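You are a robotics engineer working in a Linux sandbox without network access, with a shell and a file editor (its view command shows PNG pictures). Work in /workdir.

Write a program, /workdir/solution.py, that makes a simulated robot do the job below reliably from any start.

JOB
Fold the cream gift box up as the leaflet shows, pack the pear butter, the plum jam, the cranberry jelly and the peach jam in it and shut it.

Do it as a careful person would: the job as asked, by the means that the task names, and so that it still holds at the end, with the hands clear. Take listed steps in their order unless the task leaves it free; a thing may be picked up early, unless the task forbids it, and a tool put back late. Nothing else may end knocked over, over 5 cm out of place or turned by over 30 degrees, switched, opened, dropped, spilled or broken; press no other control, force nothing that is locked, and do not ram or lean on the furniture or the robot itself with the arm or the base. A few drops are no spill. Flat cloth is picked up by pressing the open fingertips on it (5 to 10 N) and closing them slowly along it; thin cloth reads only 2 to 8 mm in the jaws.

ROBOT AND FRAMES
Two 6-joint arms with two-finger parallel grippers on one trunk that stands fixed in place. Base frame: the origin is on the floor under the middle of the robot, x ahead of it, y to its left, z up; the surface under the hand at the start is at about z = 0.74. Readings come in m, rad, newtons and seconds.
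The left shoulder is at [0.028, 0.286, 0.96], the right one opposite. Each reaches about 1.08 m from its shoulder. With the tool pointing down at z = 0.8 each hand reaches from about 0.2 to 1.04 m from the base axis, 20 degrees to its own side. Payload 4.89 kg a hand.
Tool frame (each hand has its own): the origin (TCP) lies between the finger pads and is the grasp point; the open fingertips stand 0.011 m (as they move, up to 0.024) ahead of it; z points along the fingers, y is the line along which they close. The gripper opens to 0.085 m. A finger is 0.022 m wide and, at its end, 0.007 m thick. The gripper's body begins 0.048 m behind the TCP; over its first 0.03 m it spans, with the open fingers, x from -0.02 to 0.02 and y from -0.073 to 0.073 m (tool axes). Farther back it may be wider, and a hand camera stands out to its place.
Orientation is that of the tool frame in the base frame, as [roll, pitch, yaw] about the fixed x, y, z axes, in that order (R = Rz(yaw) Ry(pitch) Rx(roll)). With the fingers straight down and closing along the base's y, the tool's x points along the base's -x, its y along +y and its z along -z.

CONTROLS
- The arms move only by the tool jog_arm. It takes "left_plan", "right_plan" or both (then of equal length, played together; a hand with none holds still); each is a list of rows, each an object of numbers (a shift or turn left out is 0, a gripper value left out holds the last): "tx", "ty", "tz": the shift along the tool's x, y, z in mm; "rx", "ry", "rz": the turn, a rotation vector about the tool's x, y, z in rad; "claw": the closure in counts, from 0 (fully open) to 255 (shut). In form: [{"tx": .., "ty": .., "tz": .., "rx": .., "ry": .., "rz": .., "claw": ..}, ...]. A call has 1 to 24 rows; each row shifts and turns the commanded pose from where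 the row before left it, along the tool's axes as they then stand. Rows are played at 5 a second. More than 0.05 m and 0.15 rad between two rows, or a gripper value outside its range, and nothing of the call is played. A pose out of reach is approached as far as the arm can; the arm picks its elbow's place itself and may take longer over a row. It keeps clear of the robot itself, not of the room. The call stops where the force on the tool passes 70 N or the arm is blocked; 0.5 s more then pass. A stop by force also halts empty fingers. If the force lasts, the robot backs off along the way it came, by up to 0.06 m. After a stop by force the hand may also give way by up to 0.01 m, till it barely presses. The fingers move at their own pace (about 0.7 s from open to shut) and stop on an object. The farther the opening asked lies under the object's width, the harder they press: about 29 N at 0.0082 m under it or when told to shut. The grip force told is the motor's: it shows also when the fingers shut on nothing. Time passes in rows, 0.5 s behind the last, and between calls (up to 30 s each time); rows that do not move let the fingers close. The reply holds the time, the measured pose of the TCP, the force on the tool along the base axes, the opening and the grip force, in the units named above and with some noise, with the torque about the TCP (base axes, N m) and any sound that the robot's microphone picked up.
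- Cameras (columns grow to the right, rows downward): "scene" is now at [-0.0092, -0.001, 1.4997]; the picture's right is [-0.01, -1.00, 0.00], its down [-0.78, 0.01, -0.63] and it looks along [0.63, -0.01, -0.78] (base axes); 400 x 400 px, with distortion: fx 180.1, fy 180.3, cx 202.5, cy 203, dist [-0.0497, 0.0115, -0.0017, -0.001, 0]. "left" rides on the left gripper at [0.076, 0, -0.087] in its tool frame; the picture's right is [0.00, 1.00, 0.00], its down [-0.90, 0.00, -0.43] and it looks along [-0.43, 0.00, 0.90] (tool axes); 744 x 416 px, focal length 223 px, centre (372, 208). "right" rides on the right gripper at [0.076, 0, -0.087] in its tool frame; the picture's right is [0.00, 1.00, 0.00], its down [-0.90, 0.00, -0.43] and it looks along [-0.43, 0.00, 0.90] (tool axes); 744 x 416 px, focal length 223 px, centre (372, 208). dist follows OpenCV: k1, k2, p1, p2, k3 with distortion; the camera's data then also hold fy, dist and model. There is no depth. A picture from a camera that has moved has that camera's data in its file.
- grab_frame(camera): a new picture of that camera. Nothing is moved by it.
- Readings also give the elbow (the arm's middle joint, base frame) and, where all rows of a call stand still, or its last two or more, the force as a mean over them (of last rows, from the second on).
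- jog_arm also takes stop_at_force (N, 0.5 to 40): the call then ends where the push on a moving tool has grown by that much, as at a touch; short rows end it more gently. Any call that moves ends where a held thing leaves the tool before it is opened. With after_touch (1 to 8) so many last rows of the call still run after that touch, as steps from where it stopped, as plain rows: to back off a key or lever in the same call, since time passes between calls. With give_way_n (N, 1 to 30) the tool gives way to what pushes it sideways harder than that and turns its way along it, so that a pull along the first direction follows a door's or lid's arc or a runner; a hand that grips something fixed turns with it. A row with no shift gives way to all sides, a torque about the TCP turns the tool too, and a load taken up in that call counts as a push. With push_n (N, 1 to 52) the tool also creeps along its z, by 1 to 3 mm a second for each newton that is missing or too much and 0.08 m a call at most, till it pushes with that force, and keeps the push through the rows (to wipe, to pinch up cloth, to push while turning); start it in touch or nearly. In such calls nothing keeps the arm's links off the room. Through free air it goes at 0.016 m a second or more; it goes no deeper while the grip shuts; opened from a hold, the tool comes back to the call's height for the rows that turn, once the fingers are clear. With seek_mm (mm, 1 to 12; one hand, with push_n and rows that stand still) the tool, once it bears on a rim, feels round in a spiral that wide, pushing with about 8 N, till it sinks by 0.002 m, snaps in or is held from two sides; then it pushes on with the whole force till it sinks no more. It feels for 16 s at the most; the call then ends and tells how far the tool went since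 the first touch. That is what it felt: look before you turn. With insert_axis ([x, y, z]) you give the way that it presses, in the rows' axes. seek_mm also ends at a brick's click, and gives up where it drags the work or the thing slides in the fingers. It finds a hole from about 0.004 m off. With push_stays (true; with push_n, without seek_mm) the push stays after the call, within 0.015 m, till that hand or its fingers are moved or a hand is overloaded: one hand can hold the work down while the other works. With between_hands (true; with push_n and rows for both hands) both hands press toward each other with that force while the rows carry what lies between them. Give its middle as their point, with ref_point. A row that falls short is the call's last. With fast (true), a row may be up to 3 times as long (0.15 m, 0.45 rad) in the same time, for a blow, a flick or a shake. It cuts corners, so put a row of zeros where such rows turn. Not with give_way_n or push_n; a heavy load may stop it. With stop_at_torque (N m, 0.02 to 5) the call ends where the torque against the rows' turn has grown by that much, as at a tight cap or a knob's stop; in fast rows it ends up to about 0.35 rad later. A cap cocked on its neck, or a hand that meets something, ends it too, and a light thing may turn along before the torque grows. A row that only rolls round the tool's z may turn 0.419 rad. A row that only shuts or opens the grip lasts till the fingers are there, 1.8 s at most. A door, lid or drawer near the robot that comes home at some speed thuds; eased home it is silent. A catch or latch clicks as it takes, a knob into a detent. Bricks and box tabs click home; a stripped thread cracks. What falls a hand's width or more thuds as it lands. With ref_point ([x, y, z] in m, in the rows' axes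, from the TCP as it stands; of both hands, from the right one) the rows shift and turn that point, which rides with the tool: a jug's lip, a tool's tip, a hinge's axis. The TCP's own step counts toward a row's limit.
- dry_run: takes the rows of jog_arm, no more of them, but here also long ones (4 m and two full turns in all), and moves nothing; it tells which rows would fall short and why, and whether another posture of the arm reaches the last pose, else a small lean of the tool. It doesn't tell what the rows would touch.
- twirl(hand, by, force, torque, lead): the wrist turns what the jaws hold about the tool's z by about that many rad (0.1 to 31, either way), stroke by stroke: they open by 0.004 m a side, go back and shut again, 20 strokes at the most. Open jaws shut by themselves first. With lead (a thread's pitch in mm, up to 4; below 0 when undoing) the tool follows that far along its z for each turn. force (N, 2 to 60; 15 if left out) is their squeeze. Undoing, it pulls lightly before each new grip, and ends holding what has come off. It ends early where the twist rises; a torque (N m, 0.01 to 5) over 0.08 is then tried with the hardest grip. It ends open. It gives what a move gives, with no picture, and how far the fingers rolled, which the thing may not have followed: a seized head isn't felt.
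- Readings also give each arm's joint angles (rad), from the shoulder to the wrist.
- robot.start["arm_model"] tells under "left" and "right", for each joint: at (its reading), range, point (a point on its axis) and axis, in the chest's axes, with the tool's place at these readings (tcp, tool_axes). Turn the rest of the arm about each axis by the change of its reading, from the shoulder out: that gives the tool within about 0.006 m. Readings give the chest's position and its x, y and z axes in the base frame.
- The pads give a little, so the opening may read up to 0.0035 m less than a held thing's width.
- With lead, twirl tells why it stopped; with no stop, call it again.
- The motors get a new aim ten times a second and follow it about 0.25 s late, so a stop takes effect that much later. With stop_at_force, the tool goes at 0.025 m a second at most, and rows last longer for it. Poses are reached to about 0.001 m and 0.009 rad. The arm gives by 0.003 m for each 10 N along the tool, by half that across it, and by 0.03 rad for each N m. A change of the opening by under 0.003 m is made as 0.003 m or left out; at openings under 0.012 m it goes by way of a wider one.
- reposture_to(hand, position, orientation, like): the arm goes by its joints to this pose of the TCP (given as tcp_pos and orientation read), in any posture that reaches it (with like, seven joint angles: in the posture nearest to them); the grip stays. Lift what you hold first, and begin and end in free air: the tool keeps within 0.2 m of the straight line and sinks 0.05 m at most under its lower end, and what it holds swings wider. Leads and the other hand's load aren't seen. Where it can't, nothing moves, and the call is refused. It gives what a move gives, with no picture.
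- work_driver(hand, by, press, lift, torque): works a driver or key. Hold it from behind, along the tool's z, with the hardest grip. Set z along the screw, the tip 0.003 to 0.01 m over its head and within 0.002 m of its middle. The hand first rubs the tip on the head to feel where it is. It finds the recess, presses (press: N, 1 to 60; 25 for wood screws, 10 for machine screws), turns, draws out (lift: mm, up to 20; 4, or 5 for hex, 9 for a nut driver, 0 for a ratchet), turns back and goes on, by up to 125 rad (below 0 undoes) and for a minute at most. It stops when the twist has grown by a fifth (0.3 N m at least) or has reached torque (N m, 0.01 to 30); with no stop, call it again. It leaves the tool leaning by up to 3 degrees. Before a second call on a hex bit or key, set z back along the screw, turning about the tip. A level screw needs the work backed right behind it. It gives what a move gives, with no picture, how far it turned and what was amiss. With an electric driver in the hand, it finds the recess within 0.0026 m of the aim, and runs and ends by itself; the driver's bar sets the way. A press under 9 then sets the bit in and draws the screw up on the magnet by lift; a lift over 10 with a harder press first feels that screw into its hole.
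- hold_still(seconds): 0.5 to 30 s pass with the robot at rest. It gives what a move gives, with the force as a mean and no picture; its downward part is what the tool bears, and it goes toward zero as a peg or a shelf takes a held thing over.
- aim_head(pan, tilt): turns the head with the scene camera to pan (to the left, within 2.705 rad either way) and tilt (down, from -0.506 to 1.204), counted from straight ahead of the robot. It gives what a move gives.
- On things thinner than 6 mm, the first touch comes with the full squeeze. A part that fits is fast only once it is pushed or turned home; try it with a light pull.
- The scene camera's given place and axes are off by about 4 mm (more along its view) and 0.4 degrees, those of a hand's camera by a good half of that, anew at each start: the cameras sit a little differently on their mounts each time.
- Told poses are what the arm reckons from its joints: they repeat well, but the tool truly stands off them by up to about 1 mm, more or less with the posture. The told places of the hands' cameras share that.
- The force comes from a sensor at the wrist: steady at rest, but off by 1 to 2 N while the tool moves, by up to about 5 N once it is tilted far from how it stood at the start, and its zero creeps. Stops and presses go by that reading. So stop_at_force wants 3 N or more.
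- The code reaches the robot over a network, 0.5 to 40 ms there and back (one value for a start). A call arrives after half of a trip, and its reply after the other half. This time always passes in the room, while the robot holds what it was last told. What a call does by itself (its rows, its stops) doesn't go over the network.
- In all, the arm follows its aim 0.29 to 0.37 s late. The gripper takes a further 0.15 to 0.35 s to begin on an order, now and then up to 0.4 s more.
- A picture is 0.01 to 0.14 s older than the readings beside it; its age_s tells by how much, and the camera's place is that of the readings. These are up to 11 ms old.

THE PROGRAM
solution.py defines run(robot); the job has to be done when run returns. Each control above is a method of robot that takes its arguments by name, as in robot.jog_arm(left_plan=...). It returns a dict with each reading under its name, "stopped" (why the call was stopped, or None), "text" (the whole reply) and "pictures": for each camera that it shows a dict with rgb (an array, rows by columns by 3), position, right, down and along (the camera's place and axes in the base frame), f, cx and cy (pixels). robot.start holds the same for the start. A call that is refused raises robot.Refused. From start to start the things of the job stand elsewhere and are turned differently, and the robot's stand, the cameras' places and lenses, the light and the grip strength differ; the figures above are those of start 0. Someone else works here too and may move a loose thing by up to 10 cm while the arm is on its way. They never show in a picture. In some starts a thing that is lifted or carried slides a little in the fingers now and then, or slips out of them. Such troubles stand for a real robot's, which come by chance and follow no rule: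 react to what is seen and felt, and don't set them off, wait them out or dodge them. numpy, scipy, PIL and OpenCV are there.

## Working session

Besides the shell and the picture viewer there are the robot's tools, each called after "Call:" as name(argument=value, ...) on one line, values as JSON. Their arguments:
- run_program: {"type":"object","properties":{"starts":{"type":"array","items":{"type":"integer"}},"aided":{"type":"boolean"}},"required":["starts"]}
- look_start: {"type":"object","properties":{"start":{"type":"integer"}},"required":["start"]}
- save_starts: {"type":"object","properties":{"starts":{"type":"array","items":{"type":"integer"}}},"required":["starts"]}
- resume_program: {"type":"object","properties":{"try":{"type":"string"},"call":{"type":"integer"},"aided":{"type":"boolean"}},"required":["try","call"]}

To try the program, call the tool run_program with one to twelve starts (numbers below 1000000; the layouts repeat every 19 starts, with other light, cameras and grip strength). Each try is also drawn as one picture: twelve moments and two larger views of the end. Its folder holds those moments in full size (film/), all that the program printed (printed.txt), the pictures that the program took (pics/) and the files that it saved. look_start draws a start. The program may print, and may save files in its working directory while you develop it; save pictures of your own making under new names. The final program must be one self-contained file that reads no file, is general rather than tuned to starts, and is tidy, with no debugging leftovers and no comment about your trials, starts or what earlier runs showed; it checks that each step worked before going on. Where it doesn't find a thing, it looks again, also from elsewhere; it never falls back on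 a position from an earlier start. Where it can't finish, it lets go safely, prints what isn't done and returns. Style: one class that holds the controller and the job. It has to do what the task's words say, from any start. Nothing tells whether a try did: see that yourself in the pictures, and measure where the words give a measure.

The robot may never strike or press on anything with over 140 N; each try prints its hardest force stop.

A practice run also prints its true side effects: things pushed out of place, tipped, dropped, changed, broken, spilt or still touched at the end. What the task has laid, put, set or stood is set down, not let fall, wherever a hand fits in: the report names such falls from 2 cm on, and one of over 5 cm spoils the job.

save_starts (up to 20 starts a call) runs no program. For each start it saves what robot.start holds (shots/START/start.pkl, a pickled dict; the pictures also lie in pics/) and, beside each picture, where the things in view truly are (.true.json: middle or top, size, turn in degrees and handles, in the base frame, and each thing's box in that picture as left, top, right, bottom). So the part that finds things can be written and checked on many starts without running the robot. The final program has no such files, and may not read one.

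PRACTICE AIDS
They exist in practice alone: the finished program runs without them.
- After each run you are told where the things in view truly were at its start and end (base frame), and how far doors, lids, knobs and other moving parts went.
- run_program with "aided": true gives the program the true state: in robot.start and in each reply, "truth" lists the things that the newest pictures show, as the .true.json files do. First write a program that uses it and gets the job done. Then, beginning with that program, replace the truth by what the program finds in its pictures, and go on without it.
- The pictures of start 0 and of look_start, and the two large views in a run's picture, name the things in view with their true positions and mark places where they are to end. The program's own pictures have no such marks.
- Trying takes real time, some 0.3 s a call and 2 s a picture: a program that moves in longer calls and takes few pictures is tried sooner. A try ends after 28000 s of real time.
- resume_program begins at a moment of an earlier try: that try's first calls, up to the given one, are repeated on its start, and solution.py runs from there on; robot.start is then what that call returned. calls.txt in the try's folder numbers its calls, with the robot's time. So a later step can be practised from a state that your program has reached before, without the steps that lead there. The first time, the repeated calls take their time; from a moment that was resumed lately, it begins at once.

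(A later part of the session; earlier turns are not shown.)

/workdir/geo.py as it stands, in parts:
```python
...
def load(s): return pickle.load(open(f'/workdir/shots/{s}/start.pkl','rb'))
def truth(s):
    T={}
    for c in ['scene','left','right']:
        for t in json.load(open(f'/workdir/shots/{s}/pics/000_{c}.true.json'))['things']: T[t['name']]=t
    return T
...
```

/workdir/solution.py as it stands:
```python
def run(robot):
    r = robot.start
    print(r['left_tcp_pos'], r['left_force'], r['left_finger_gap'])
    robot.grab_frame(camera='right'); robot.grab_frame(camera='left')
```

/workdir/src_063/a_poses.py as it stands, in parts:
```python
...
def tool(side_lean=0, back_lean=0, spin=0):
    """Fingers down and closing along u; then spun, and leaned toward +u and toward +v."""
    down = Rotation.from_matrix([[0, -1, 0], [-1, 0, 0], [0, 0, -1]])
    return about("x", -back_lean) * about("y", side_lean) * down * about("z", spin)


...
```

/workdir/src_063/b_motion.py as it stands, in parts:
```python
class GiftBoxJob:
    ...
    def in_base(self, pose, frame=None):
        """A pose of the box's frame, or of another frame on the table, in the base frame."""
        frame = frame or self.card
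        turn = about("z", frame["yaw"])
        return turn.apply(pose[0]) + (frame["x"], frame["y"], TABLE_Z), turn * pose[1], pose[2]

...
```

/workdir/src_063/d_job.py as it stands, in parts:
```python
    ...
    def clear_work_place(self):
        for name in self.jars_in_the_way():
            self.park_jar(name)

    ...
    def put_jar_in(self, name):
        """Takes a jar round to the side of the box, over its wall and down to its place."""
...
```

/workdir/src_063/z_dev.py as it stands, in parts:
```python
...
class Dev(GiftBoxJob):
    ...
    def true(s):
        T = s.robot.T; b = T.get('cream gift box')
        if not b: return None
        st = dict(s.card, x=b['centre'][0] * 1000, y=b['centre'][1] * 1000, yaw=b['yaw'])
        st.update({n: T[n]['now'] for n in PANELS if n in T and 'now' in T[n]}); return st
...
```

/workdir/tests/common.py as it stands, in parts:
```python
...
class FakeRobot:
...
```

```bash
cd /workdir && cp final_063.py solution.py; ls runs/063_start319/pics | wc -l; awk '{print $1,$2,$4}' runs/063_start319/calls.txt | sed -n 325,400p | tr '\n' ';'
```

```text
144
325 687.4 jog_arm;326 689.6 jog_arm;327 691.1 jog_arm;328 691.1 grab_frame;329 692.4 jog_arm;330 694.4 jog_arm;331 696.7 jog_arm;332 697.7 jog_arm;333 699.1 jog_arm;334 704.2 jog_arm;335 705.4 jog_arm;336 708.3 jog_arm;337 709.3 jog_arm;338 712.4 jog_arm;339 714.0 jog_arm;340 715.1 jog_arm;341 716.1 jog_arm;342 718.1 jog_arm;343 721.6 jog_arm;344 721.6 grab_frame;345 721.7 grab_frame;346 725.4 jog_arm;347 726.9 jog_arm;348 728.3 jog_arm;349 728.4 grab_frame;350 729.7 jog_arm;351 731.7 jog_arm;352 734.1 jog_arm;353 735.2 jog_arm;354 737.2 jog_arm;355 741.2 jog_arm;356 742.4 jog_arm;357 745.3 jog_arm;358 746.3 jog_arm;359 748.7 jog_arm;360 750.3 jog_arm;361 751.4 jog_arm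;362 752.5 jog_arm;363 754.5 jog_arm;364 758.0 jog_arm;365 758.0 grab_frame;366 758.1 grab_frame;367 761.8 jog_arm;368 763.1 jog_arm;369 764.5 jog_arm;370 764.6 grab_frame;371 765.9 jog_arm;372 767.9 jog_arm;373 770.3 jog_arm;374 771.4 jog_arm;375 773.2 jog_arm;376 776.6 jog_arm;377 777.9 jog_arm;378 780.7 jog_arm;379 781.7 jog_arm;380 784.6 jog_arm;381 786.2 jog_arm;382 787.2 jog_arm;383 788.3 jog_arm;384 790.3 jog_arm;385 793.8 jog_arm;386 793.8 grab_frame;387 793.8 grab_frame;388 797.6 jog_arm;389 798.8 jog_arm;390 800.3 jog_arm;391 800.3 grab_frame;392 801.6 jog_arm;393 803.6 jog_arm;394 805.3 jog_arm;395 806.3 jog_arm;396 807.3 jog_arm;397 810.6 jog_arm;398 811.8 jog_arm;399 814.6 jog_arm;400 815.7 jog_arm;
```

```bash
cd /workdir && cat src/c_vision.py
```

```text
    # ------------------------------------------------------------------ cameras

    def photograph(self, side):
        return self.prepare(side, self.robot.grab_frame(camera=HAND[side])["pictures"][HAND[side]])

    def prepare(self, side, picture):
        """Adds a colour-balanced image to a picture; NaN marks where the hand's own fingers are."""
        image = picture["rgb"] * self.gain[side].astype(np.float32)
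        fingers = (picture["cx"], picture["cy"]) + picture["f"] * np.array(symmetric(HALF_HAND_IN_VIEW))
        cv2.fillPoly(image, [fingers.astype(np.int32)], (np.nan,) * 3)
        return dict(picture, side=side, image=image)

    def camera(self, picture, mount=None):
        """The camera's place and axes, put right by what is known of its mount."""
        mount = self.mount[picture["side"]] if mount is None else mount
        axes = np.array([picture["right"], picture["down"], picture["along"]], float).T
        eye = 1000 * np.array(picture["position"]) + axes @ mount[:3]
        return eye, axes @ cv2.Rodrigues(np.radians(mount[3:]))[0]

    def project(self, picture, points, mount=None):
        eye, axes = self.camera(picture, mount)
        local = (points - eye) @ axes
        depth = np.maximum(local[..., 2], 1.0)
        x, y = local[..., 0] / depth, local[..., 1] / depth
        if "dist" in picture:
            k1, k2, p1, p2, k3 = picture["dist"]
            r2 = x * x + y * y
            scale = 1 + r2 * (k1 + r2 * (k2 + r2 * k3))
            x, y = (x * scale + 2 * p1 * x * y + p2 * (r2 + 2 * x * x),
                    y * scale + 2 * p2 * x * y + p1 * (r2 + 2 * y * y))
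        return np.stack([picture["cx"] - 0.5 + picture["f"] * x,
                         picture["cy"] - 0.5 + picture.get("fy", picture["f"]) * y], axis=-1)

    def seen(self, picture, points):
        """The colours in which a picture shows these points."""
        return sample(picture["image"], self.project(picture, points))

    # ------------------------------------------------------------------ seeing the card

    def match_blank(self, pictures):
        """Finds the flat blank anywhere on the table by its outline; returns how well it fits."""
        step, half = 6.0, 52
        xs, ys = np.arange(100, 1400, step), np.arange(-800, 800, step)
        layers = []
        for picture in pictures:
            blue = self.seen(picture, plane(xs, ys, 1))[..., 2]
            dark, light = np.nanpercentile(blue, [30, 97])
            layers.append(np.clip((blue - dark) / (light - dark) * 4 - 2, -1, 1))
        light = (np.nansum(layers, axis=0) / np.maximum(np.isfinite(layers).sum(axis=0), 1)).astype(np.float32)
        best = -np.inf
        for yaw in range(-180, 180, 3):
            shape = np.zeros((2 * half + 1,) * 2, np.uint8)
            for corners in CORNERS:
                turned = corners @ about("z", yaw).as_matrix()[:2, :2].T / step + half
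                cv2.fillPoly(shape, [np.round(turned[:, ::-1]).astype(np.int32)], 1)
            outside = cv2.dilate(shape, np.ones((7, 7))) - shape
            template = (shape / shape.sum() - outside / outside.sum()).astype(np.float32)
            _, score, _, (column, row) = cv2.minMaxLoc(cv2.matchTemplate(light, template, cv2.TM_CCORR))
            if score > best:
                best = score
                self.card.update(x=xs[row + half], y=ys[column + half], yaw=float(yaw))
        return best / 2

    def outline(self, picture, state):
        """The rim points at which the card stands out in a picture: numbers, pixels and normals."""
        frames, (eye, _) = panel_frames(state), self.camera(picture)
        points, directions = placed(frames, RIM, RIM_PANEL), placed(frames, RIM_DIRECTION, RIM_PANEL)
        distance = np.linalg.norm(points - eye, axis=1)
        across = 2.5 * unit(np.cross(points - eye, directions))
        behind = [card_distance(frames, eye, unit(points + k * across - eye)) - distance for k in (-1, 1)]
        chosen = np.flatnonzero((np.minimum(*behind) > -9) & (np.maximum(*behind) > 9))
        pixels = self.project(picture, points[chosen])
        along = unit(self.project(picture, points[chosen] + directions[chosen]) - pixels + 1e-9)
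        return chosen, pixels, along[:, ::-1] * (1, -1)

    @staticmethod
    def steepness(picture, pixels, normals, reach):
        """How fast the colour changes along each normal, out to so many pixels either way."""
        offsets = np.arange(-reach - 1, reach + 1.1, 0.5)
        line = pixels[:, None] + offsets[:, None] * normals[:, None]
        along = (normals[:, ::-1] * (1, -1))[:, None]
        colour = sum(sample(picture["image"], line + k * along) for k in (-1.5, 0, 1.5)) / 3
        shade = np.sqrt(colour + 10)
        change = shade[:, 4:] - shade[:, :-4]
        return offsets[2:-2], np.hypot(change.mean(axis=2), 2 * (change[..., 0] - change[..., 1]))

    def edge_marks(self, pictures, state):
        """For each point of the card's outline, from 0 to 1, how clearly the pictures show an edge there."""
        marks = []
        for picture in pictures:
            _, pixels, normals = self.outline(picture, state)
            offsets, steep = self.steepness(picture, pixels, normals, 5)
            steep = steep[np.isfinite(steep).all(axis=1)]
            near = (steep * np.exp(-(offsets / 3) ** 2)).max(axis=1)
            marks.append(np.minimum(near / (steep.max(axis=1) + 0.3), 0.8) / 0.8)
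        return np.concatenate(marks)

    def edge_points(self, picture, reach):
        """Pairs points of the card's outline with the nearest clear edge in a picture."""
        chosen, pixels, normals = self.outline(picture, self.card)
        offsets, steep = self.steepness(picture, pixels, normals, reach)
        steep = cv2.GaussianBlur(steep, (5, 1), 1.0)
        rows = np.arange(len(chosen))
        peak = np.nan_to_num(steep * np.exp(-0.5 * (offsets / reach) ** 2))[:, 1:-1].argmax(axis=1) + 1
        before, top, after = (steep[rows, peak + k] for k in (-1, 0, 1))
        shift = offsets[peak] + np.clip(0.25 * (after - before) / (2 * top - before - after + 1e-6), -0.5, 0.5)
        clear = np.isfinite(steep).all(axis=1) & (top > 0.5)
        return chosen[clear], (pixels + shift[:, None] * normals)[clear], normals[clear]

    def fit_card(self, pictures, creases=(), reaches=(9, 5, 3), calibrate=False):
        """Fits the card's place, these creases and, if asked, the mounts; returns the share borne out."""
        names = ["x", "y", "yaw", *creases]
        for reach in reaches:
            matches = [(picture, *self.edge_points(picture, reach)) for picture in pictures]
            start = np.array([self.card[name] for name in names])

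            def unpack(values):
                state = dict(self.card, **dict(zip(names, start + values[:len(names)])))
                mounts = dict(zip(SIDES, values[len(names):].reshape(2, 6))) if calibrate else self.mount
                return state, mounts

            def misfit(values):
                state, mounts = unpack(values)
                frames = panel_frames(state)
                errors = [0.1 * values[:len(names)]]
                for picture, chosen, pixels, normals in matches:
                    points = placed(frames, RIM[chosen], RIM_PANEL[chosen])
                    offset = self.project(picture, points, mounts[picture["side"]]) - pixels
                    errors.append((offset * normals).sum(axis=1))
                if calibrate:
                    errors += [np.tile(mounts[side] / MOUNT_SPREAD / 2, 8) for side in SIDES]
                return np.concatenate(errors)

            guess = np.concatenate([np.zeros(len(names))] + [self.mount[side] for side in SIDES if calibrate])
            result = least_squares(misfit, guess, loss="cauchy", f_scale=reach / 4, max_nfev=12)
            self.card, self.mount = unpack(result.x)
        marks = self.edge_marks(pictures, self.card)
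        return marks.sum() / (len(marks) + 3)

    def scan_crease(self, pictures, crease, low, high):
        """Sets a crease to the angle between these two that the pictures bear out best."""
        def evidence(angle):
            return np.sum(self.edge_marks(pictures, dict(self.card, **{crease: angle})) - 0.75)

        self.card[crease] = max(np.arange(high, low, -1.0 if crease in ("back", "lid") else -3.0), key=evidence)

    def read_card(self, pictures, creases=()):
        """Measures the card's place, these creases and any that may have given; returns how well that fits."""
        ranges = {wall: (74, 92) for wall in ("back", "front") if self.card[wall] > 60}
        if all(self.card[f"{hand} outer wall"] > 80 for hand in HAND.values()):
            self.card.update(back=90.5, front=89.5)
            ranges = {"lid": (-15, 10)} if self.card["lid"] < 30 else {}
        ranges.update(dict.fromkeys(creases, (-15, 92)))
        for crease, limits in ranges.items():
            self.scan_crease(pictures, crease, *limits)
        return self.fit_card(pictures, list(ranges))

    def lid_angle(self, pictures):
        """The most open angle at which the lid's rim shows all along; the box's own rim fits a shut lid anyway."""
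        for angle in range(40, 93):
            marks = []
            for picture in pictures:
                chosen, pixels, normals = self.outline(picture, dict(self.card, lid=angle, tuck=90))
                own = RIM_PANEL[chosen] == list(PANELS).index("lid")
                marks += [*self.steepness(picture, pixels[own], normals[own], 1)[1].max(axis=1)]
            if np.nanmean(np.minimum(marks, 2)) > 1.9:
                return angle
        return TUCK_ENTERED

    def stray_flaps(self, pictures):
        """The lid's flaps that show outside the walls, where pictures from above should show the table."""
        floor, run = panel_frames(self.card)[0], np.linspace(-1, 1, 15)[None, :, None]
        lines = {f"{HAND[side]} wing": (112 * side, -5, 63) + run * (0, 35, 0) for side in SIDES}
        lines["tuck"] = (0, -70, 63) + run * (70, 0, 0)
        return [flap for flap, line in lines.items() if all(
            np.median(self.woodiness(picture, line @ floor[:3, :3].T + floor[:3, 3])) < 0.12 for picture in pictures)]

    def search_card(self, pictures):
        """Tries places round the card's last one and keeps that where its outline lies on the most edges."""
        shifts = plane(np.arange(-125, 126, 5), np.arange(-125, 126, 5), -TABLE_Z).reshape(-1, 1, 3)
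        edges = []
        for picture in pictures:
            shade = cv2.GaussianBlur(np.sqrt(picture["image"] + 10), (5, 5), 1.0)
            rise = np.hypot(*np.gradient(shade, axis=(0, 1))).mean(axis=2)
            edges.append(cv2.GaussianBlur(np.clip(np.nan_to_num(rise) - 0.1, 0, 0.25), (0, 0), 2.0))
        best, last = -np.inf, dict(self.card)
        for yaw in last["yaw"] + np.arange(-36, 37, 3):
            state, scores = dict(last, yaw=yaw), 0
            for picture, edge in zip(pictures, edges):
                chosen = self.outline(picture, state)[0][::2]
                points = placed(panel_frames(state), RIM[chosen], RIM_PANEL[chosen]) + shifts
                scores += np.nan_to_num(sample(edge, self.project(picture, points))).mean(axis=1)
            if scores.max() > best:
                best, (dx, dy, _) = scores.max(), shifts[scores.argmax(), 0]
                self.card.update(x=last["x"] + dx, y=last["y"] + dy, yaw=yaw)

    def balance(self, pictures):
        """Sets one camera's gains so that the flat blank shows in its known colour."""
        inner = placed(panel_frames(self.card), RIM * (0.6, 0.3, 1, 1), 0 * RIM_PANEL)[None]
        colours = np.vstack([self.seen(picture, inner)[0] for picture in pictures])
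        if np.isfinite(colours).any():
            self.gain[pictures[0]["side"]] *= CARD_COLOUR / np.nanmedian(colours, axis=0)

    # ------------------------------------------------------------------ seeing the table and the jars

    def woodiness(self, picture, points):
        colour = self.seen(picture, points) + 5
        return np.log(colour[..., 0] / colour[..., 1])

    def find_edge(self, pictures):
        """The table's near edge: its x straight ahead and its slant; None if it isn't seen."""
        xs, ys = np.arange(400, 750, 1.0), np.arange(-450, 451, 10.0)
        rises = []
        for picture in pictures:
            wood = cv2.GaussianBlur(self.woodiness(picture, plane(xs, ys, 0)), (1, 5), 1.5)
            rises.append(np.clip(np.nan_to_num(np.roll(wood, -2, axis=0) - np.roll(wood, 2, axis=0)), -0.3, 0.3))
        rise, best = np.mean(rises, axis=0), (0.02, None)
        for slant in np.arange(-12, 12.1, 0.25):
            rows = np.arange(10, len(xs) - 10)[:, None] - np.round(ys * np.tan(np.radians(slant))).astype(int)
            scores = rise[np.clip(rows, 5, len(xs) - 6), np.arange(len(ys))].mean(axis=1)
            if scores.max() > best[0]:
                best = scores.max(), (xs[10 + scores.argmax()], slant)
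        return best[1]

    def jar_evidence(self, picture, xs, ys):
        """For a grid of places: how much a jar seems to stand there, and its lid's colour.

        A jar has an even lid with a rim, a darker body under it and two flanks that stand out.
        """
        step, tops = xs[1] - xs[0], plane(xs, ys, JAR_HEIGHT)
        eye, _ = self.camera(picture)
        toward = np.degrees(np.arctan2(eye[1] - tops[..., 1], eye[0] - tops[..., 0]))
        shades = dict(picture, image=np.log(cv2.GaussianBlur(picture["image"], (3, 3), 0.7) + 12))
        middle = self.seen(shades, tops)

        def ring(radius):
            shifts = [radius / step * heading(angle) for angle in range(0, 360, 24)]
            return np.array([cv2.warpAffine(middle, np.float32([[1, 0, dy], [0, 1, dx]]), middle.shape[1::-1],
                                            borderValue=(np.nan,) * 3) for dx, dy in shifts])

        def body(turn, radius, depth):
            return self.seen(shades, tops + np.dstack([*radius * heading(toward + turn), 0 * toward - depth]))

        inner, outer = JAR_RADIUS - step - 1, JAR_RADIUS + step + 0.5
        inside = ring(inner)
        lid = (inside.mean(axis=0) + middle) / 2
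        uneven = np.abs(inside - lid).mean(axis=(0, 3))
        rim = np.minimum(np.abs(inside - ring(outer)).mean(axis=3), 0.3).mean(axis=0)
        darker = np.mean([np.clip((lid - body(turn, JAR_RADIUS + 2, 4)).mean(axis=2), -0.1, 0.4)
                          for turn in (-55, -28, 0, 28, 55)], axis=0)
        flanks = [np.mean([np.abs(body(turn, inner, depth) - body(turn, outer, depth)) for depth in (10, 20, 30)],
                          axis=(0, 3)) for turn in (-88, 88)]
        return (rim + 0.7 * darker - 1.2 * uneven) * np.minimum(np.minimum(*flanks) / 0.22, 1), np.exp(lid) - 12

    @staticmethod
    def lid_likeness(colour):
        """How much a colour is like that of each jar's lid: brown, purple, red and orange."""
        red, green, blue = np.moveaxis(np.maximum(np.nan_to_num(colour), 1), -1, 0)
        yellowish = green - blue > 0.22 * (red - blue)
        warm = (red > 1.08 * green) & (red > blue) & yellowish
        return np.array([warm * np.clip((130 - red + blue) / 40, 0, 1),
                         (blue > 1.12 * green) & (blue > 0.85 * red),
                         (red > 1.25 * green) & (red > 1.25 * blue) & ~yellowish,
                         warm * np.clip((red - blue - 50) / 50, 0, 1)])

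    def jar_maps(self, pictures, xs, ys):
        """For each jar and each place of a grid, how surely the pictures show it standing there.

        Of several pictures the most telling one is left out, so that two must agree. Glare can wash
        a lid out, so its colour does not count where that jar was last seen.
        """
        places, layers = plane(xs, ys, 0)[..., :2], []
        familiar = [np.linalg.norm(places - self.jars.get(name, np.inf), axis=2) < 12 for name in JARS]
        for picture in pictures:
            score, colour = self.jar_evidence(picture, xs, ys)
            layers.append(score * np.maximum(self.lid_likeness(colour), familiar))
        total = np.nansum(layers, axis=0) - np.nan_to_num(layers).max(axis=0) * (len(pictures) > 1)
        return dict(zip(JARS, total / np.maximum(np.isfinite(layers).sum(axis=0) - 1, 1)))

    def find_jars(self, pictures, names, xs, ys):
        """Finds these jars on a grid of places, the brown one last; returns whether all were seen."""
        places, maps = plane(xs, ys, 0)[..., :2], self.jar_maps(pictures, xs, ys)
        known = {name: place for name, place in self.jars.items() if name not in names}
        for name in reversed(names):
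            scores = maps[name] * (places[..., 0] > self.edge[0] + 5)
            for place in known.values():
                scores = scores * (np.linalg.norm(places - place, axis=2) > 33)
            if scores.max() < 0.1:
                return False
            known[name] = places.reshape(-1, 2)[scores.argmax()]
        self.jars = known
        return True

    def find_jars_on_table(self, pictures, names):
        return self.find_jars(pictures, names, np.arange(self.edge[0] - 20, 1080, 3.0), np.arange(-660, 660, 3.0))

    def find_jar_in_box(self, pictures, name):
        """Looks in the box for a patch of a lid's size in this jar's colour; returns whether it is there."""
        inside = plane(np.arange(-88, 89, 2.0), np.arange(-52, 53, 2.0), JAR_HEIGHT - TABLE_Z)
        floor = panel_frames(self.card)[0]
        points, shares = inside @ floor[:3, :3].T + floor[:3, 3], []
        for picture in pictures:
            colour = np.nan_to_num(self.seen(picture, points))
            like = self.lid_likeness(colour)[list(JARS).index(name)] * (colour.max(axis=2) > 1.2 * colour[..., 1])
            shares.append(cv2.GaussianBlur(like, (0, 0), 4.5, borderType=cv2.BORDER_CONSTANT))
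        share = np.mean(shares, axis=0)
        for other in self.packed:
            share *= np.linalg.norm(points[..., :2] - self.jars[other], axis=2) > 33
        if share.max() > 0.45:
            self.jars[name] = points.reshape(-1, 3)[share.argmax(), :2]
        return share.max() > 0.45

    def centre_jar(self, picture, name):
        """Finds a jar in a close picture, near where it was, and fits its outline; returns whether it is there."""
        if not self.find_jars([picture], [name], *(np.arange(-150, 150, 2.5) + at for at in self.jars[name])):
            return False
        places = plane(*(np.arange(-18, 18.1) + at for at in self.jars[name]), 0).reshape(-1, 1, 3)
        toward = np.degrees(np.arctan2(*(self.camera(picture)[0][:2] - self.jars[name])[::-1]))
        turns, heights, up = JAR_OUTLINE.T
        offsets = np.column_stack([*JAR_RADIUS * heading(toward + turns), heights])
        directions = np.column_stack([*(1 - up) * heading(toward + turns + 90), up])
        middle = places.mean(axis=0) + offsets
        normals = unit(self.project(picture, middle + directions) - self.project(picture, middle))[:, ::-1] * (1, -1)
        shades = cv2.GaussianBlur(np.sqrt(picture["image"] + 10), (5, 5), 0.8)
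        pixels = self.project(picture, places + offsets)
        change = np.linalg.norm(sample(shades, pixels + normals) - sample(shades, pixels - normals), axis=2)
        self.jars[name] = places[np.tanh(np.nan_to_num(change) / 1.5).sum(axis=1).argmax(), 0, :2]
        return True
```

```bash
cd /workdir && awk '{print $1,$2,$4}' runs/063_start319/calls.txt | sed -n 280,330p | tr '\n' ';'; echo; ls runs/063_start319/pics | grep png | tr '\n' ' '
```

```text
280 594.3 grab_frame;281 594.3 grab_frame;282 598.4 jog_arm;283 600.4 jog_arm;284 602.8 jog_arm;285 605.9 jog_arm;286 611.3 jog_arm;287 612.5 jog_arm;288 614.6 jog_arm;289 615.8 jog_arm;290 617.6 jog_arm;291 620.1 jog_arm;292 622.5 jog_arm;293 624.9 jog_arm;294 627.4 jog_arm;295 629.0 jog_arm;296 630.6 jog_arm;297 632.5 jog_arm;298 633.4 jog_arm;299 634.2 jog_arm;300 636.0 jog_arm;301 636.8 jog_arm;302 637.6 jog_arm;303 639.3 jog_arm;304 640.5 jog_arm;305 642.1 jog_arm;306 648.8 jog_arm;307 651.6 jog_arm;308 653.0 jog_arm;309 655.1 jog_arm;310 656.1 jog_arm;311 657.7 jog_arm;312 661.2 jog_arm;313 661.2 grab_frame;314 661.2 grab_frame;315 665.4 jog_arm;316 667.2 jog_arm;317 669.6 jog_arm;318 674.9 jog_arm;319 677.1 jog_arm;320 678.1 jog_arm;321 680.1 jog_arm;322 683.5 jog_arm;323 683.6 grab_frame;324 683.6 grab_frame;325 687.4 jog_arm;326 689.6 jog_arm;327 691.1 jog_arm;328 691.1 grab_frame;329 692.4 jog_arm;330 694.4 jog_arm;
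000_left.png 000_right.png 000_scene.png 002_left.png 003_right.png 006_left.png 007_right.png 009_left.png 010_right.png 013_left.png 014_right.png 018_left.png 025_left.png 026_right.png 029_left.png 030_right.png 032_left.png 033_right.png 036_left.png 037_right.png 041_left.png 056_right.png 070_left.png 071_right.png 073_left.png 074_right.png 077_left.png 078_right.png 080_left.png 081_right.png 104_left.png 105_right.png 123_left.png 124_right.png 148_left.png 149_right.png 170_left.png 171_right.png 191_left.png 192_right.png 216_left.png 217_right.png 235_left.png 236_right.png 285_left.png 286_right.png 303_left.png 304_right.png 323_left.png 324_right.png 358_left.png 359_right.png 368_left.png 369_right.png 374_left.png 390_left.png 391_right.png 396_left.png 412_left.png 413_right.png 418_right.png 434_left.png 435_right.png 439_right.png 456_left.png 457_right.png 474_left.png 475_right.png 501_left.png 502_right.png 504_left.png 505_right.png 
```

```bash
cd /workdir && awk '{print $1,$2,$4}' runs/063_start319/calls.txt | sed -n 1,60p | tr '\n' ';'; python -c "
from PIL import Image
d='runs/063_start319/pics/'
n=['009_left','018_left','025_left','041_left']
W=Image.new('RGB',(744*2,416*2))
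for i,k in enumerate(n): W.paste(Image.open(d+k+'.png'),(744*(i%2),416*(i//2)))
W.save('view/m319.png')"; cat runs/063_start319/pics/018_left.json | head -30
```

```text
1 1.8 jog_arm;2 1.9 grab_frame;3 1.9 grab_frame;4 5.4 jog_arm;5 5.4 grab_frame;6 5.5 grab_frame;7 10.0 jog_arm;8 10.1 grab_frame;9 10.1 grab_frame;10 13.6 jog_arm;11 13.6 grab_frame;12 13.7 grab_frame;13 19.3 jog_arm;14 20.7 jog_arm;15 20.8 grab_frame;16 22.4 jog_arm;17 23.7 jog_arm;18 24.7 jog_arm;19 25.6 jog_arm;20 29.0 jog_arm;21 29.0 grab_frame;22 29.1 grab_frame;23 32.5 jog_arm;24 32.6 grab_frame;25 32.6 grab_frame;26 37.1 jog_arm;27 37.1 grab_frame;28 37.2 grab_frame;29 40.6 jog_arm;30 40.7 grab_frame;31 40.7 grab_frame;32 46.4 jog_arm;33 47.8 jog_arm;34 47.8 grab_frame;35 49.1 jog_arm;36 51.2 jog_arm;37 53.0 jog_arm;38 54.2 jog_arm;39 55.3 jog_arm;40 56.3 jog_arm;41 57.9 jog_arm;42 59.0 jog_arm;43 60.2 jog_arm;44 63.9 jog_arm;45 65.3 jog_arm;46 65.3 grab_frame;47 66.6 jog_arm;48 68.7 jog_arm;49 70.9 jog_arm;50 72.9 jog_arm;51 74.0 jog_arm;52 76.8 jog_arm;53 78.5 jog_arm;54 79.5 jog_arm;55 80.8 jog_arm;56 83.1 jog_arm;57 83.2 grab_frame;58 83.2 grab_frame;59 86.7 jog_arm;60 86.7 grab_frame;{"position": [0.5911, 0.3805, 0.8739], "right": [0.0014, 1.0, 0.0004], "down": [0.6605, -0.0013, 0.7509], "along": [0.7509, -0.0007, -0.6605], "f": 223.4, "cx": 372.0, "cy": 208.0, "age_s": 0.023}
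```

View /workdir/view/m319.png

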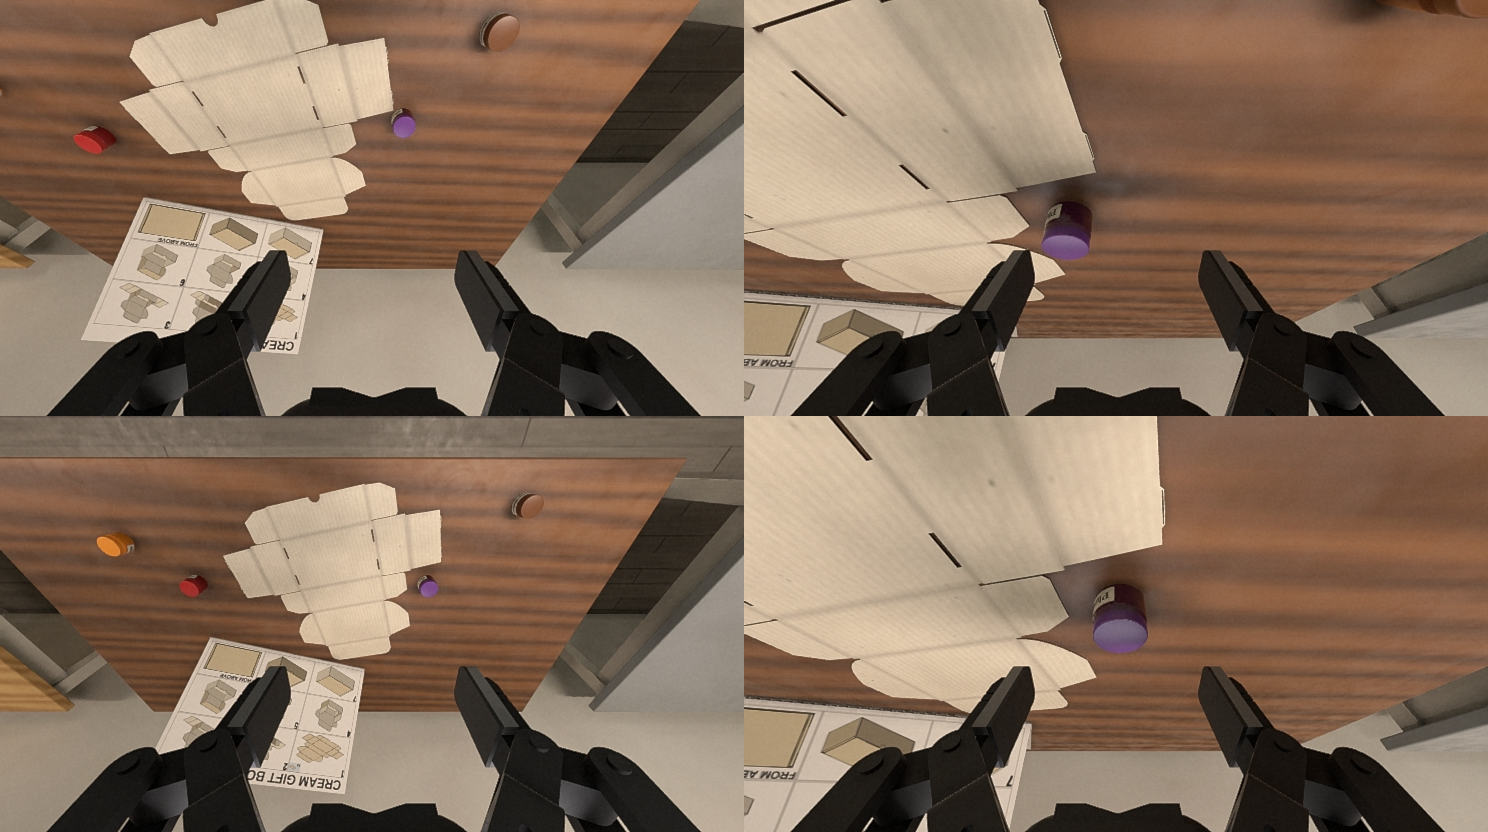

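```bash
cd /workdir && ls tests shots | head -80; ls shots/3 shots/3/pics; python - <<'E'
import json
d=json.load(open('shots/3/pics/000_scene.true.json'))
print(type(d)); 
for t in (d if isinstance(d,list) else d.get('things',d))[:4]: print(t)
E
sed -n 1,60p src/a_poses.py
```

```text
shots:
0
1
10
11
12
13
14
15
16
17
18
2
200
201
202
203
204
205
206
207
208
209
210
211
212
213
214
215
216
217
218
219
3
4
5
6
7
8
9

tests:
common.py
t_309.py
t_back.py
t_blank.py
t_cj.py
t_close.py
t_col.py
t_ev.py
t_ev2.py
t_ev3.py
t_fp.py
t_in.py
t_in2.py
t_jall.py
t_jar.py
t_jars.py
t_kin.py
t_locked.py
t_look.py
t_low.py
t_one.py
t_scan.py
t_shut.py
t_shut2.py
t_shut3.py
t_shut4.py
t_shutview.py
t_tuck.py
shots/3:
pics
start.pkl

shots/3/pics:
000_left.json
000_left.png
000_left.true.json
000_right.json
000_right.png
000_right.true.json
000_scene.json
000_scene.png
000_scene.true.json
<class 'dict'>
{'name': 'cream gift box', 'centre': [0.717, 0.041, 0.741], 'size': [0.191, 0.112, 0.002], 'yaw': -115.0, 'tilt': 0, 'foot_top_z': [0.74, 0.742], 'box': [179, 188, 219, 213]}
{'name': 'pear butter', 'centre': [0.916, 0.381, 0.758], 'size': [0.038, 0.038, 0.036], 'yaw': 136.0, 'tilt': 0, 'foot_top_z': [0.74, 0.776], 'box': [142, 169, 149, 177]}
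{'name': 'cream gift box inside', 'top': [0.721, 0.039, 0.742], 'size': [0.152, 0.086], 'yaw': -115.0}
{'name': 'plum jam', 'centre': [0.811, 0.269, 0.758], 'size': [0.038, 0.038, 0.036], 'yaw': 153.0, 'tilt': 0, 'foot_top_z': [0.74, 0.776], 'box': [157, 180, 164, 189]}


# ---------------------------------------------------------------------- poses of a hand
# A pose is the TCP's place, the tool's turn and the gap between the fingers (None leaves it).

def tool(side_lean=0, back_lean=0, spin=0):
    """Fingers down and closing along u; then spun, and leaned toward +u and toward +v."""
    down = Rotation.from_matrix([[0, -1, 0], [-1, 0, 0], [0, 0, -1]])
    return about("x", -back_lean) * about("y", side_lean) * down * about("z", spin)


def finger_reach(gap):
    """How far the fingertips stand ahead of the TCP at a gap."""
    return 11 + (np.sqrt(57.1 ** 2 - (gap / 2 - 4.9) ** 2) - 43) * 13 / 14


def claw_counts(gap):
    return float(np.clip(255 * (41.2 - np.degrees(np.arcsin((gap / 2 - 4.9) / 57.1))) / 46.1, 0, 255))


def tip(point, turn, gap=None, ahead=24.0):
    """The pose in which the shut fingers would end at a point."""
    return np.asarray(point, float) - turn.apply((0, 0, ahead)), turn, gap


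def shifted(pose, offset, gap=None):
    return pose[0] + offset, pose[1], gap


def backed(pose, distance, gap=None):
    return shifted(pose, pose[1].apply((0, 0, -distance)), gap)


def standoff(turn, normal):
    """How far the middle of the shut fingertips is from a face that they touch."""
    return np.max(-turn.apply(TIP_CORNERS) @ normal)


def behind_panel(hinge, out, radius, angle, turn, clearance=0, up=UP):
    """Shut fingers against the back of a panel that has swung from 'out' toward 'up' by an angle."""
    (cos, sin), out = heading(angle), np.array(out, float)
    normal = out * sin - up * cos
    contact = hinge + radius * (out * cos + up * sin)
    return tip(contact + normal * (standoff(turn, normal) + 0.8 + clearance), turn, SHUT)


JAR_GRIP, GRIP_HEIGHT = tool(0, -23), 40.0
FLOOR_HOLD = tool(-35, -15)
# Rounds of views of the table: the TCP's distance from the middle, its x and height, the lean and the spin.
SURVEYS = [[(220, 620, 400, -10, 0), (250, 740, 400, 0, 90)],
           [(330, 640, 340, -20, 0), (150, 660, 360, 0, 90)],
           [(280, 680, 360, 0, -60), (380, 720, 330, -10, 0)]]


def ready_pose(side, gap=None):
    return np.array([230.0 * side, -50, 200]), tool(0, -10), gap


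def look_pose(side):
    return np.array([130.0 * side, 10, 310]), tool(5 * side, 0, -90 * side), OPEN
```

```bash
cd /workdir && cat tests/t_kin.py | head -60; cat tests/common.py; grep -rn "edge" tests/t_jall.py | head
```

```text
from common import *
import model, arm, traceback
MAP={'tuck':'tuck','lid':'lid','front':'front','back':'back'}
for s,n in (('right','R'),('left','L')):
    MAP.update({f'{s} front ear':'fear'+n,f'{s} back ear':'bear'+n,f'{s} outer wall':'outer'+n,f'{s} wall top':'top'+n,f'{s} inner wall':'inner'+n,f'{s} wing':'wing'+n})
class R:
    Refused=KeyError
    def __init__(s): s.start=dict(load(9)); s.r=dict(s.start,stopped=None,text='heard: click'); s.rows=0; s.g={'left':85,'right':85}; s.low=[]
    def hold_still(s,seconds): s.rows+=5*seconds; return s.r
    def grab_frame(s,camera): return s.start
    def jog_arm(s,**k):
        for h in ('left','right'):
            if h+'_plan' not in k: continue
            p=np.array(s.r[h+'_tcp_pos']); Q=Rotation.from_euler('xyz',s.r[h+'_orientation']); assert len(k[h+'_plan'])<=24
            worst={}
            for row in k[h+'_plan']:
                d=np.array([row['tx'],row['ty'],row['tz']]); rv=np.array([row['rx'],row['ry'],row['rz']]); assert np.linalg.norm(d)<=50 and np.linalg.norm(rv)<=0.15
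                p=p+Q.apply(d)/1000; Q=Q*Rotation.from_rotvec(rv)
                if 'claw' in row: s.g[h]=np.interp(-row['claw'],[-claw_counts(g) for g in range(86)],range(86))
                ik=arm.ik(h,p,Q)
                if ik['sing']<20 or abs(ik['q7'])>160 or ik['D']>0.79 or ik['w1'][2]<0.83: worst['arm']=ik
                B=about('z',-J.card['yaw']); lp=B.apply(p*1000-(J.card['x'],J.card['y'],740))
                if CHECK and np.linalg.norm(d)>0:
                    for t in model.clear({MAP[n]:J.card[n] for n in MAP},lp,B*Q,s.g[h],edge=J.edge[0]-7-J.card['x'],lim=4).split('; '):
                        if t: key,v=t.split(' '); worst[key]=min(worst.get(key,(99,)),(float(v.split('@')[0]),v))
            s.r=dict(s.r,**{h+'_tcp_pos':p,h+'_orientation':Q.as_euler('xyz'),h+'_finger_gap':max(s.g[h],J.thick)/1000})
            fr=[f for f in traceback.extract_stack() if f.filename=='job' and f.name not in('go','move','together','run','<lambda>','attempt','achieve')]
            if worst and fr: print(h[0],'/'.join(f'{f.name}:{f.lineno}' for f in fr[-2:]),' '.join(f"{k}={v[1] if k!='arm' else v}" for k,v in worst.items())[:210])
        s.rows+=len(next(iter(k.values())))+2.5
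        return s.r
class K(GiftBoxJob):
    thick=0
    def find_things(s): [s.survey(v) for v in SURVEYS]
    def find_jar_in_box(s,p,name):
        s.jars[name]=s.in_base((np.array([*JARS[name],0]),tool(),None))[0][:2]; return True
    def centre_jar(s,*a): return True
    def match_blank(s,*a): return 1
    def read_card(s,p,e=()): return 1
    def note(s,r): s.reading=r; s.clicks+=1
    def force(s,side): return np.array([0,0,max(0,(746-s.aim[side][0][2]+20)*0)])
    def press(s,side,u,v,turn,force=23):
        pose=tip((u,v,2+standoff(turn,UP)),turn); s.go(side,pose); return pose
    def grip(s,side,gap,hold=2):
        super().grip(side,gap,hold); n=traceback.extract_stack()[-2].name
        return {'pinch_wall':6.4,'take_jar':38,'crease_tuck':2,'roll_side':6}.get(n,gap)
    def gap(s,side): return 38
CHECK=len(sys.argv)>1
rb=R(); J=K(rb); T=truth(9); J.card.update(x=714,y=-12,yaw=-94); J.edge=(520,0); J.jars={n:np.array(T[n]['centre'][:2])*1000 for n in JARS}
J.run(); print(rb.rows/5,'s',J.jars)
import sys,os,glob,json,time,warnings,pickle; sys.path.insert(0,'/workdir'); os.chdir('/workdir')
from geo import load,truth,pic
from PIL import Image
src=''.join(open(f'src/{n}.py').read() for n in ('a_head','a_poses','b_motion','c_vision','d_job'))
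exec(compile(src,'job','exec'))
np.set_printoptions(precision=1,suppress=True,linewidth=200)
class FakeRobot:
    start=load(9)
def job(): return GiftBoxJob(FakeRobot())
def restore(f):
    d=pickle.load(open(f,'rb')); j=job(); j.mount=d['mount']; j.gain=d['gain']; j.edge=d['edge']; j.jars=dict(d['jars']); j.card=dict(d['after'])
    return j,d,[j.prepare(p['side'],p) for p in d['pictures']]
def draw(j,p,scale=1,state=None):
    im=np.nan_to_num(p['image'],nan=0).clip(0,255).astype(np.uint8); im[np.isnan(p['image'][...,0])]=(0,0,90)
    im=cv2.resize(im,None,fx=scale,fy=scale,interpolation=cv2.INTER_CUBIC)
    _,px,_=j.outline(p,state or j.card)
    for q in px:
        if np.abs(q).max()<3000: cv2.circle(im,tuple(np.round((q+.5)*scale-.5).astype(int)),0 if scale<3 else 1,(0,0,255),-1)
    return im
12:        m=maps[n]*(P[...,0]>j.edge[0]+5); dist=np.linalg.norm(P-T[n],axis=2)
```

```bash
cd /workdir && cat > tests/t_crowd.py <<'E'
from common import *
class K(GiftBoxJob):
    def move(s,paths,**k):
        for side,p in paths.items(): s.aim[side]=p[-1]
        return True
    def grip(s,side,gap,hold=2): return 38
    def centre_jar(s,*a): return True
    def photograph(s,*a): return None
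    def carry(s,name,side,end):
        line=np.linspace(s.aim[side][0][:2],end[0][:2],80)
        d=min(np.linalg.norm(line-o,axis=1).min() for k,o in s.jars.items() if k!=name)
        s.log.append((s.phase,name[:4],round(d),round(np.linalg.norm(line[0]-line[-1]))))
        super().carry(name,side,end)
tot=cr=hit=0
for n in range(19):
  for edge in (520,570):
    T=truth(n); J=K(FakeRobot()); J.log=[]
    if not all(k in T for k in JARS): print(n,'missing'); break
    b=T['cream gift box']; J.card.update(x=b['centre'][0]*1000,y=b['centre'][1]*1000,yaw=b['yaw']); J.edge=(edge,0)
    J.jars={k:np.array(T[k]['centre'][:2])*1000 for k in JARS}
    J.phase='park'; J.clear_work_place()
    J.card.update({k:90. for k in PANELS if k not in('floor','lid','tuck') and 'wing' not in k}); J.card.update(x=max(700,edge+130),y=0,yaw=-90)
    J.phase='pack'
    for k in JARS:
        J.put_jar_in(k); J.jars[k]=J.in_base(tip((*JARS[k],0),tool()))[0][:2]
    c=[l for l in J.log if l[2]<70]; tot+=len(J.log); cr+=len(c); hit+=sum(l[2]<40 for l in c)
    if c: print(n,edge,c)
print(tot,cr,hit)
E
python tests/t_crowd.py
```

```text
0 520 [('pack', 'pear', 35, 195)]
0 570 [('pack', 'pear', 35, 185)]
1 520 [('pack', 'pear', 47, 81), ('pack', 'cran', 53, 179)]
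1 570 [('pack', 'pear', 10, 81), ('pack', 'cran', 53, 179)]
3 520 [('pack', 'cran', 57, 210)]
3 570 [('pack', 'pear', 61, 266), ('pack', 'cran', 57, 245)]
5 520 [('park', 'pear', 57, 154), ('pack', 'pear', 47, 60)]
5 570 [('park', 'pear', 58, 159), ('pack', 'pear', 47, 65)]
6 520 [('pack', 'pear', 63, 205), ('pack', 'cran', 65, 60)]
6 570 [('pack', 'pear', 11, 205), ('pack', 'cran', 56, 60)]
9 520 [('pack', 'pear', 38, 158), ('pack', 'cran', 1, 210)]
9 570 [('pack', 'pear', 38, 158), ('pack', 'cran', 1, 260)]
11 570 [('park', 'plum', 68, 106)]
13 520 [('pack', 'cran', 13, 119)]
13 570 [('pack', 'cran', 13, 119)]
15 520 [('pack', 'cran', 31, 90)]
15 570 [('pack', 'cran', 16, 95)]
16 520 [('pack', 'pear', 14, 240)]
16 570 [('park', 'plum', 68, 208), ('pack', 'pear', 14, 240)]
375 29 14
```

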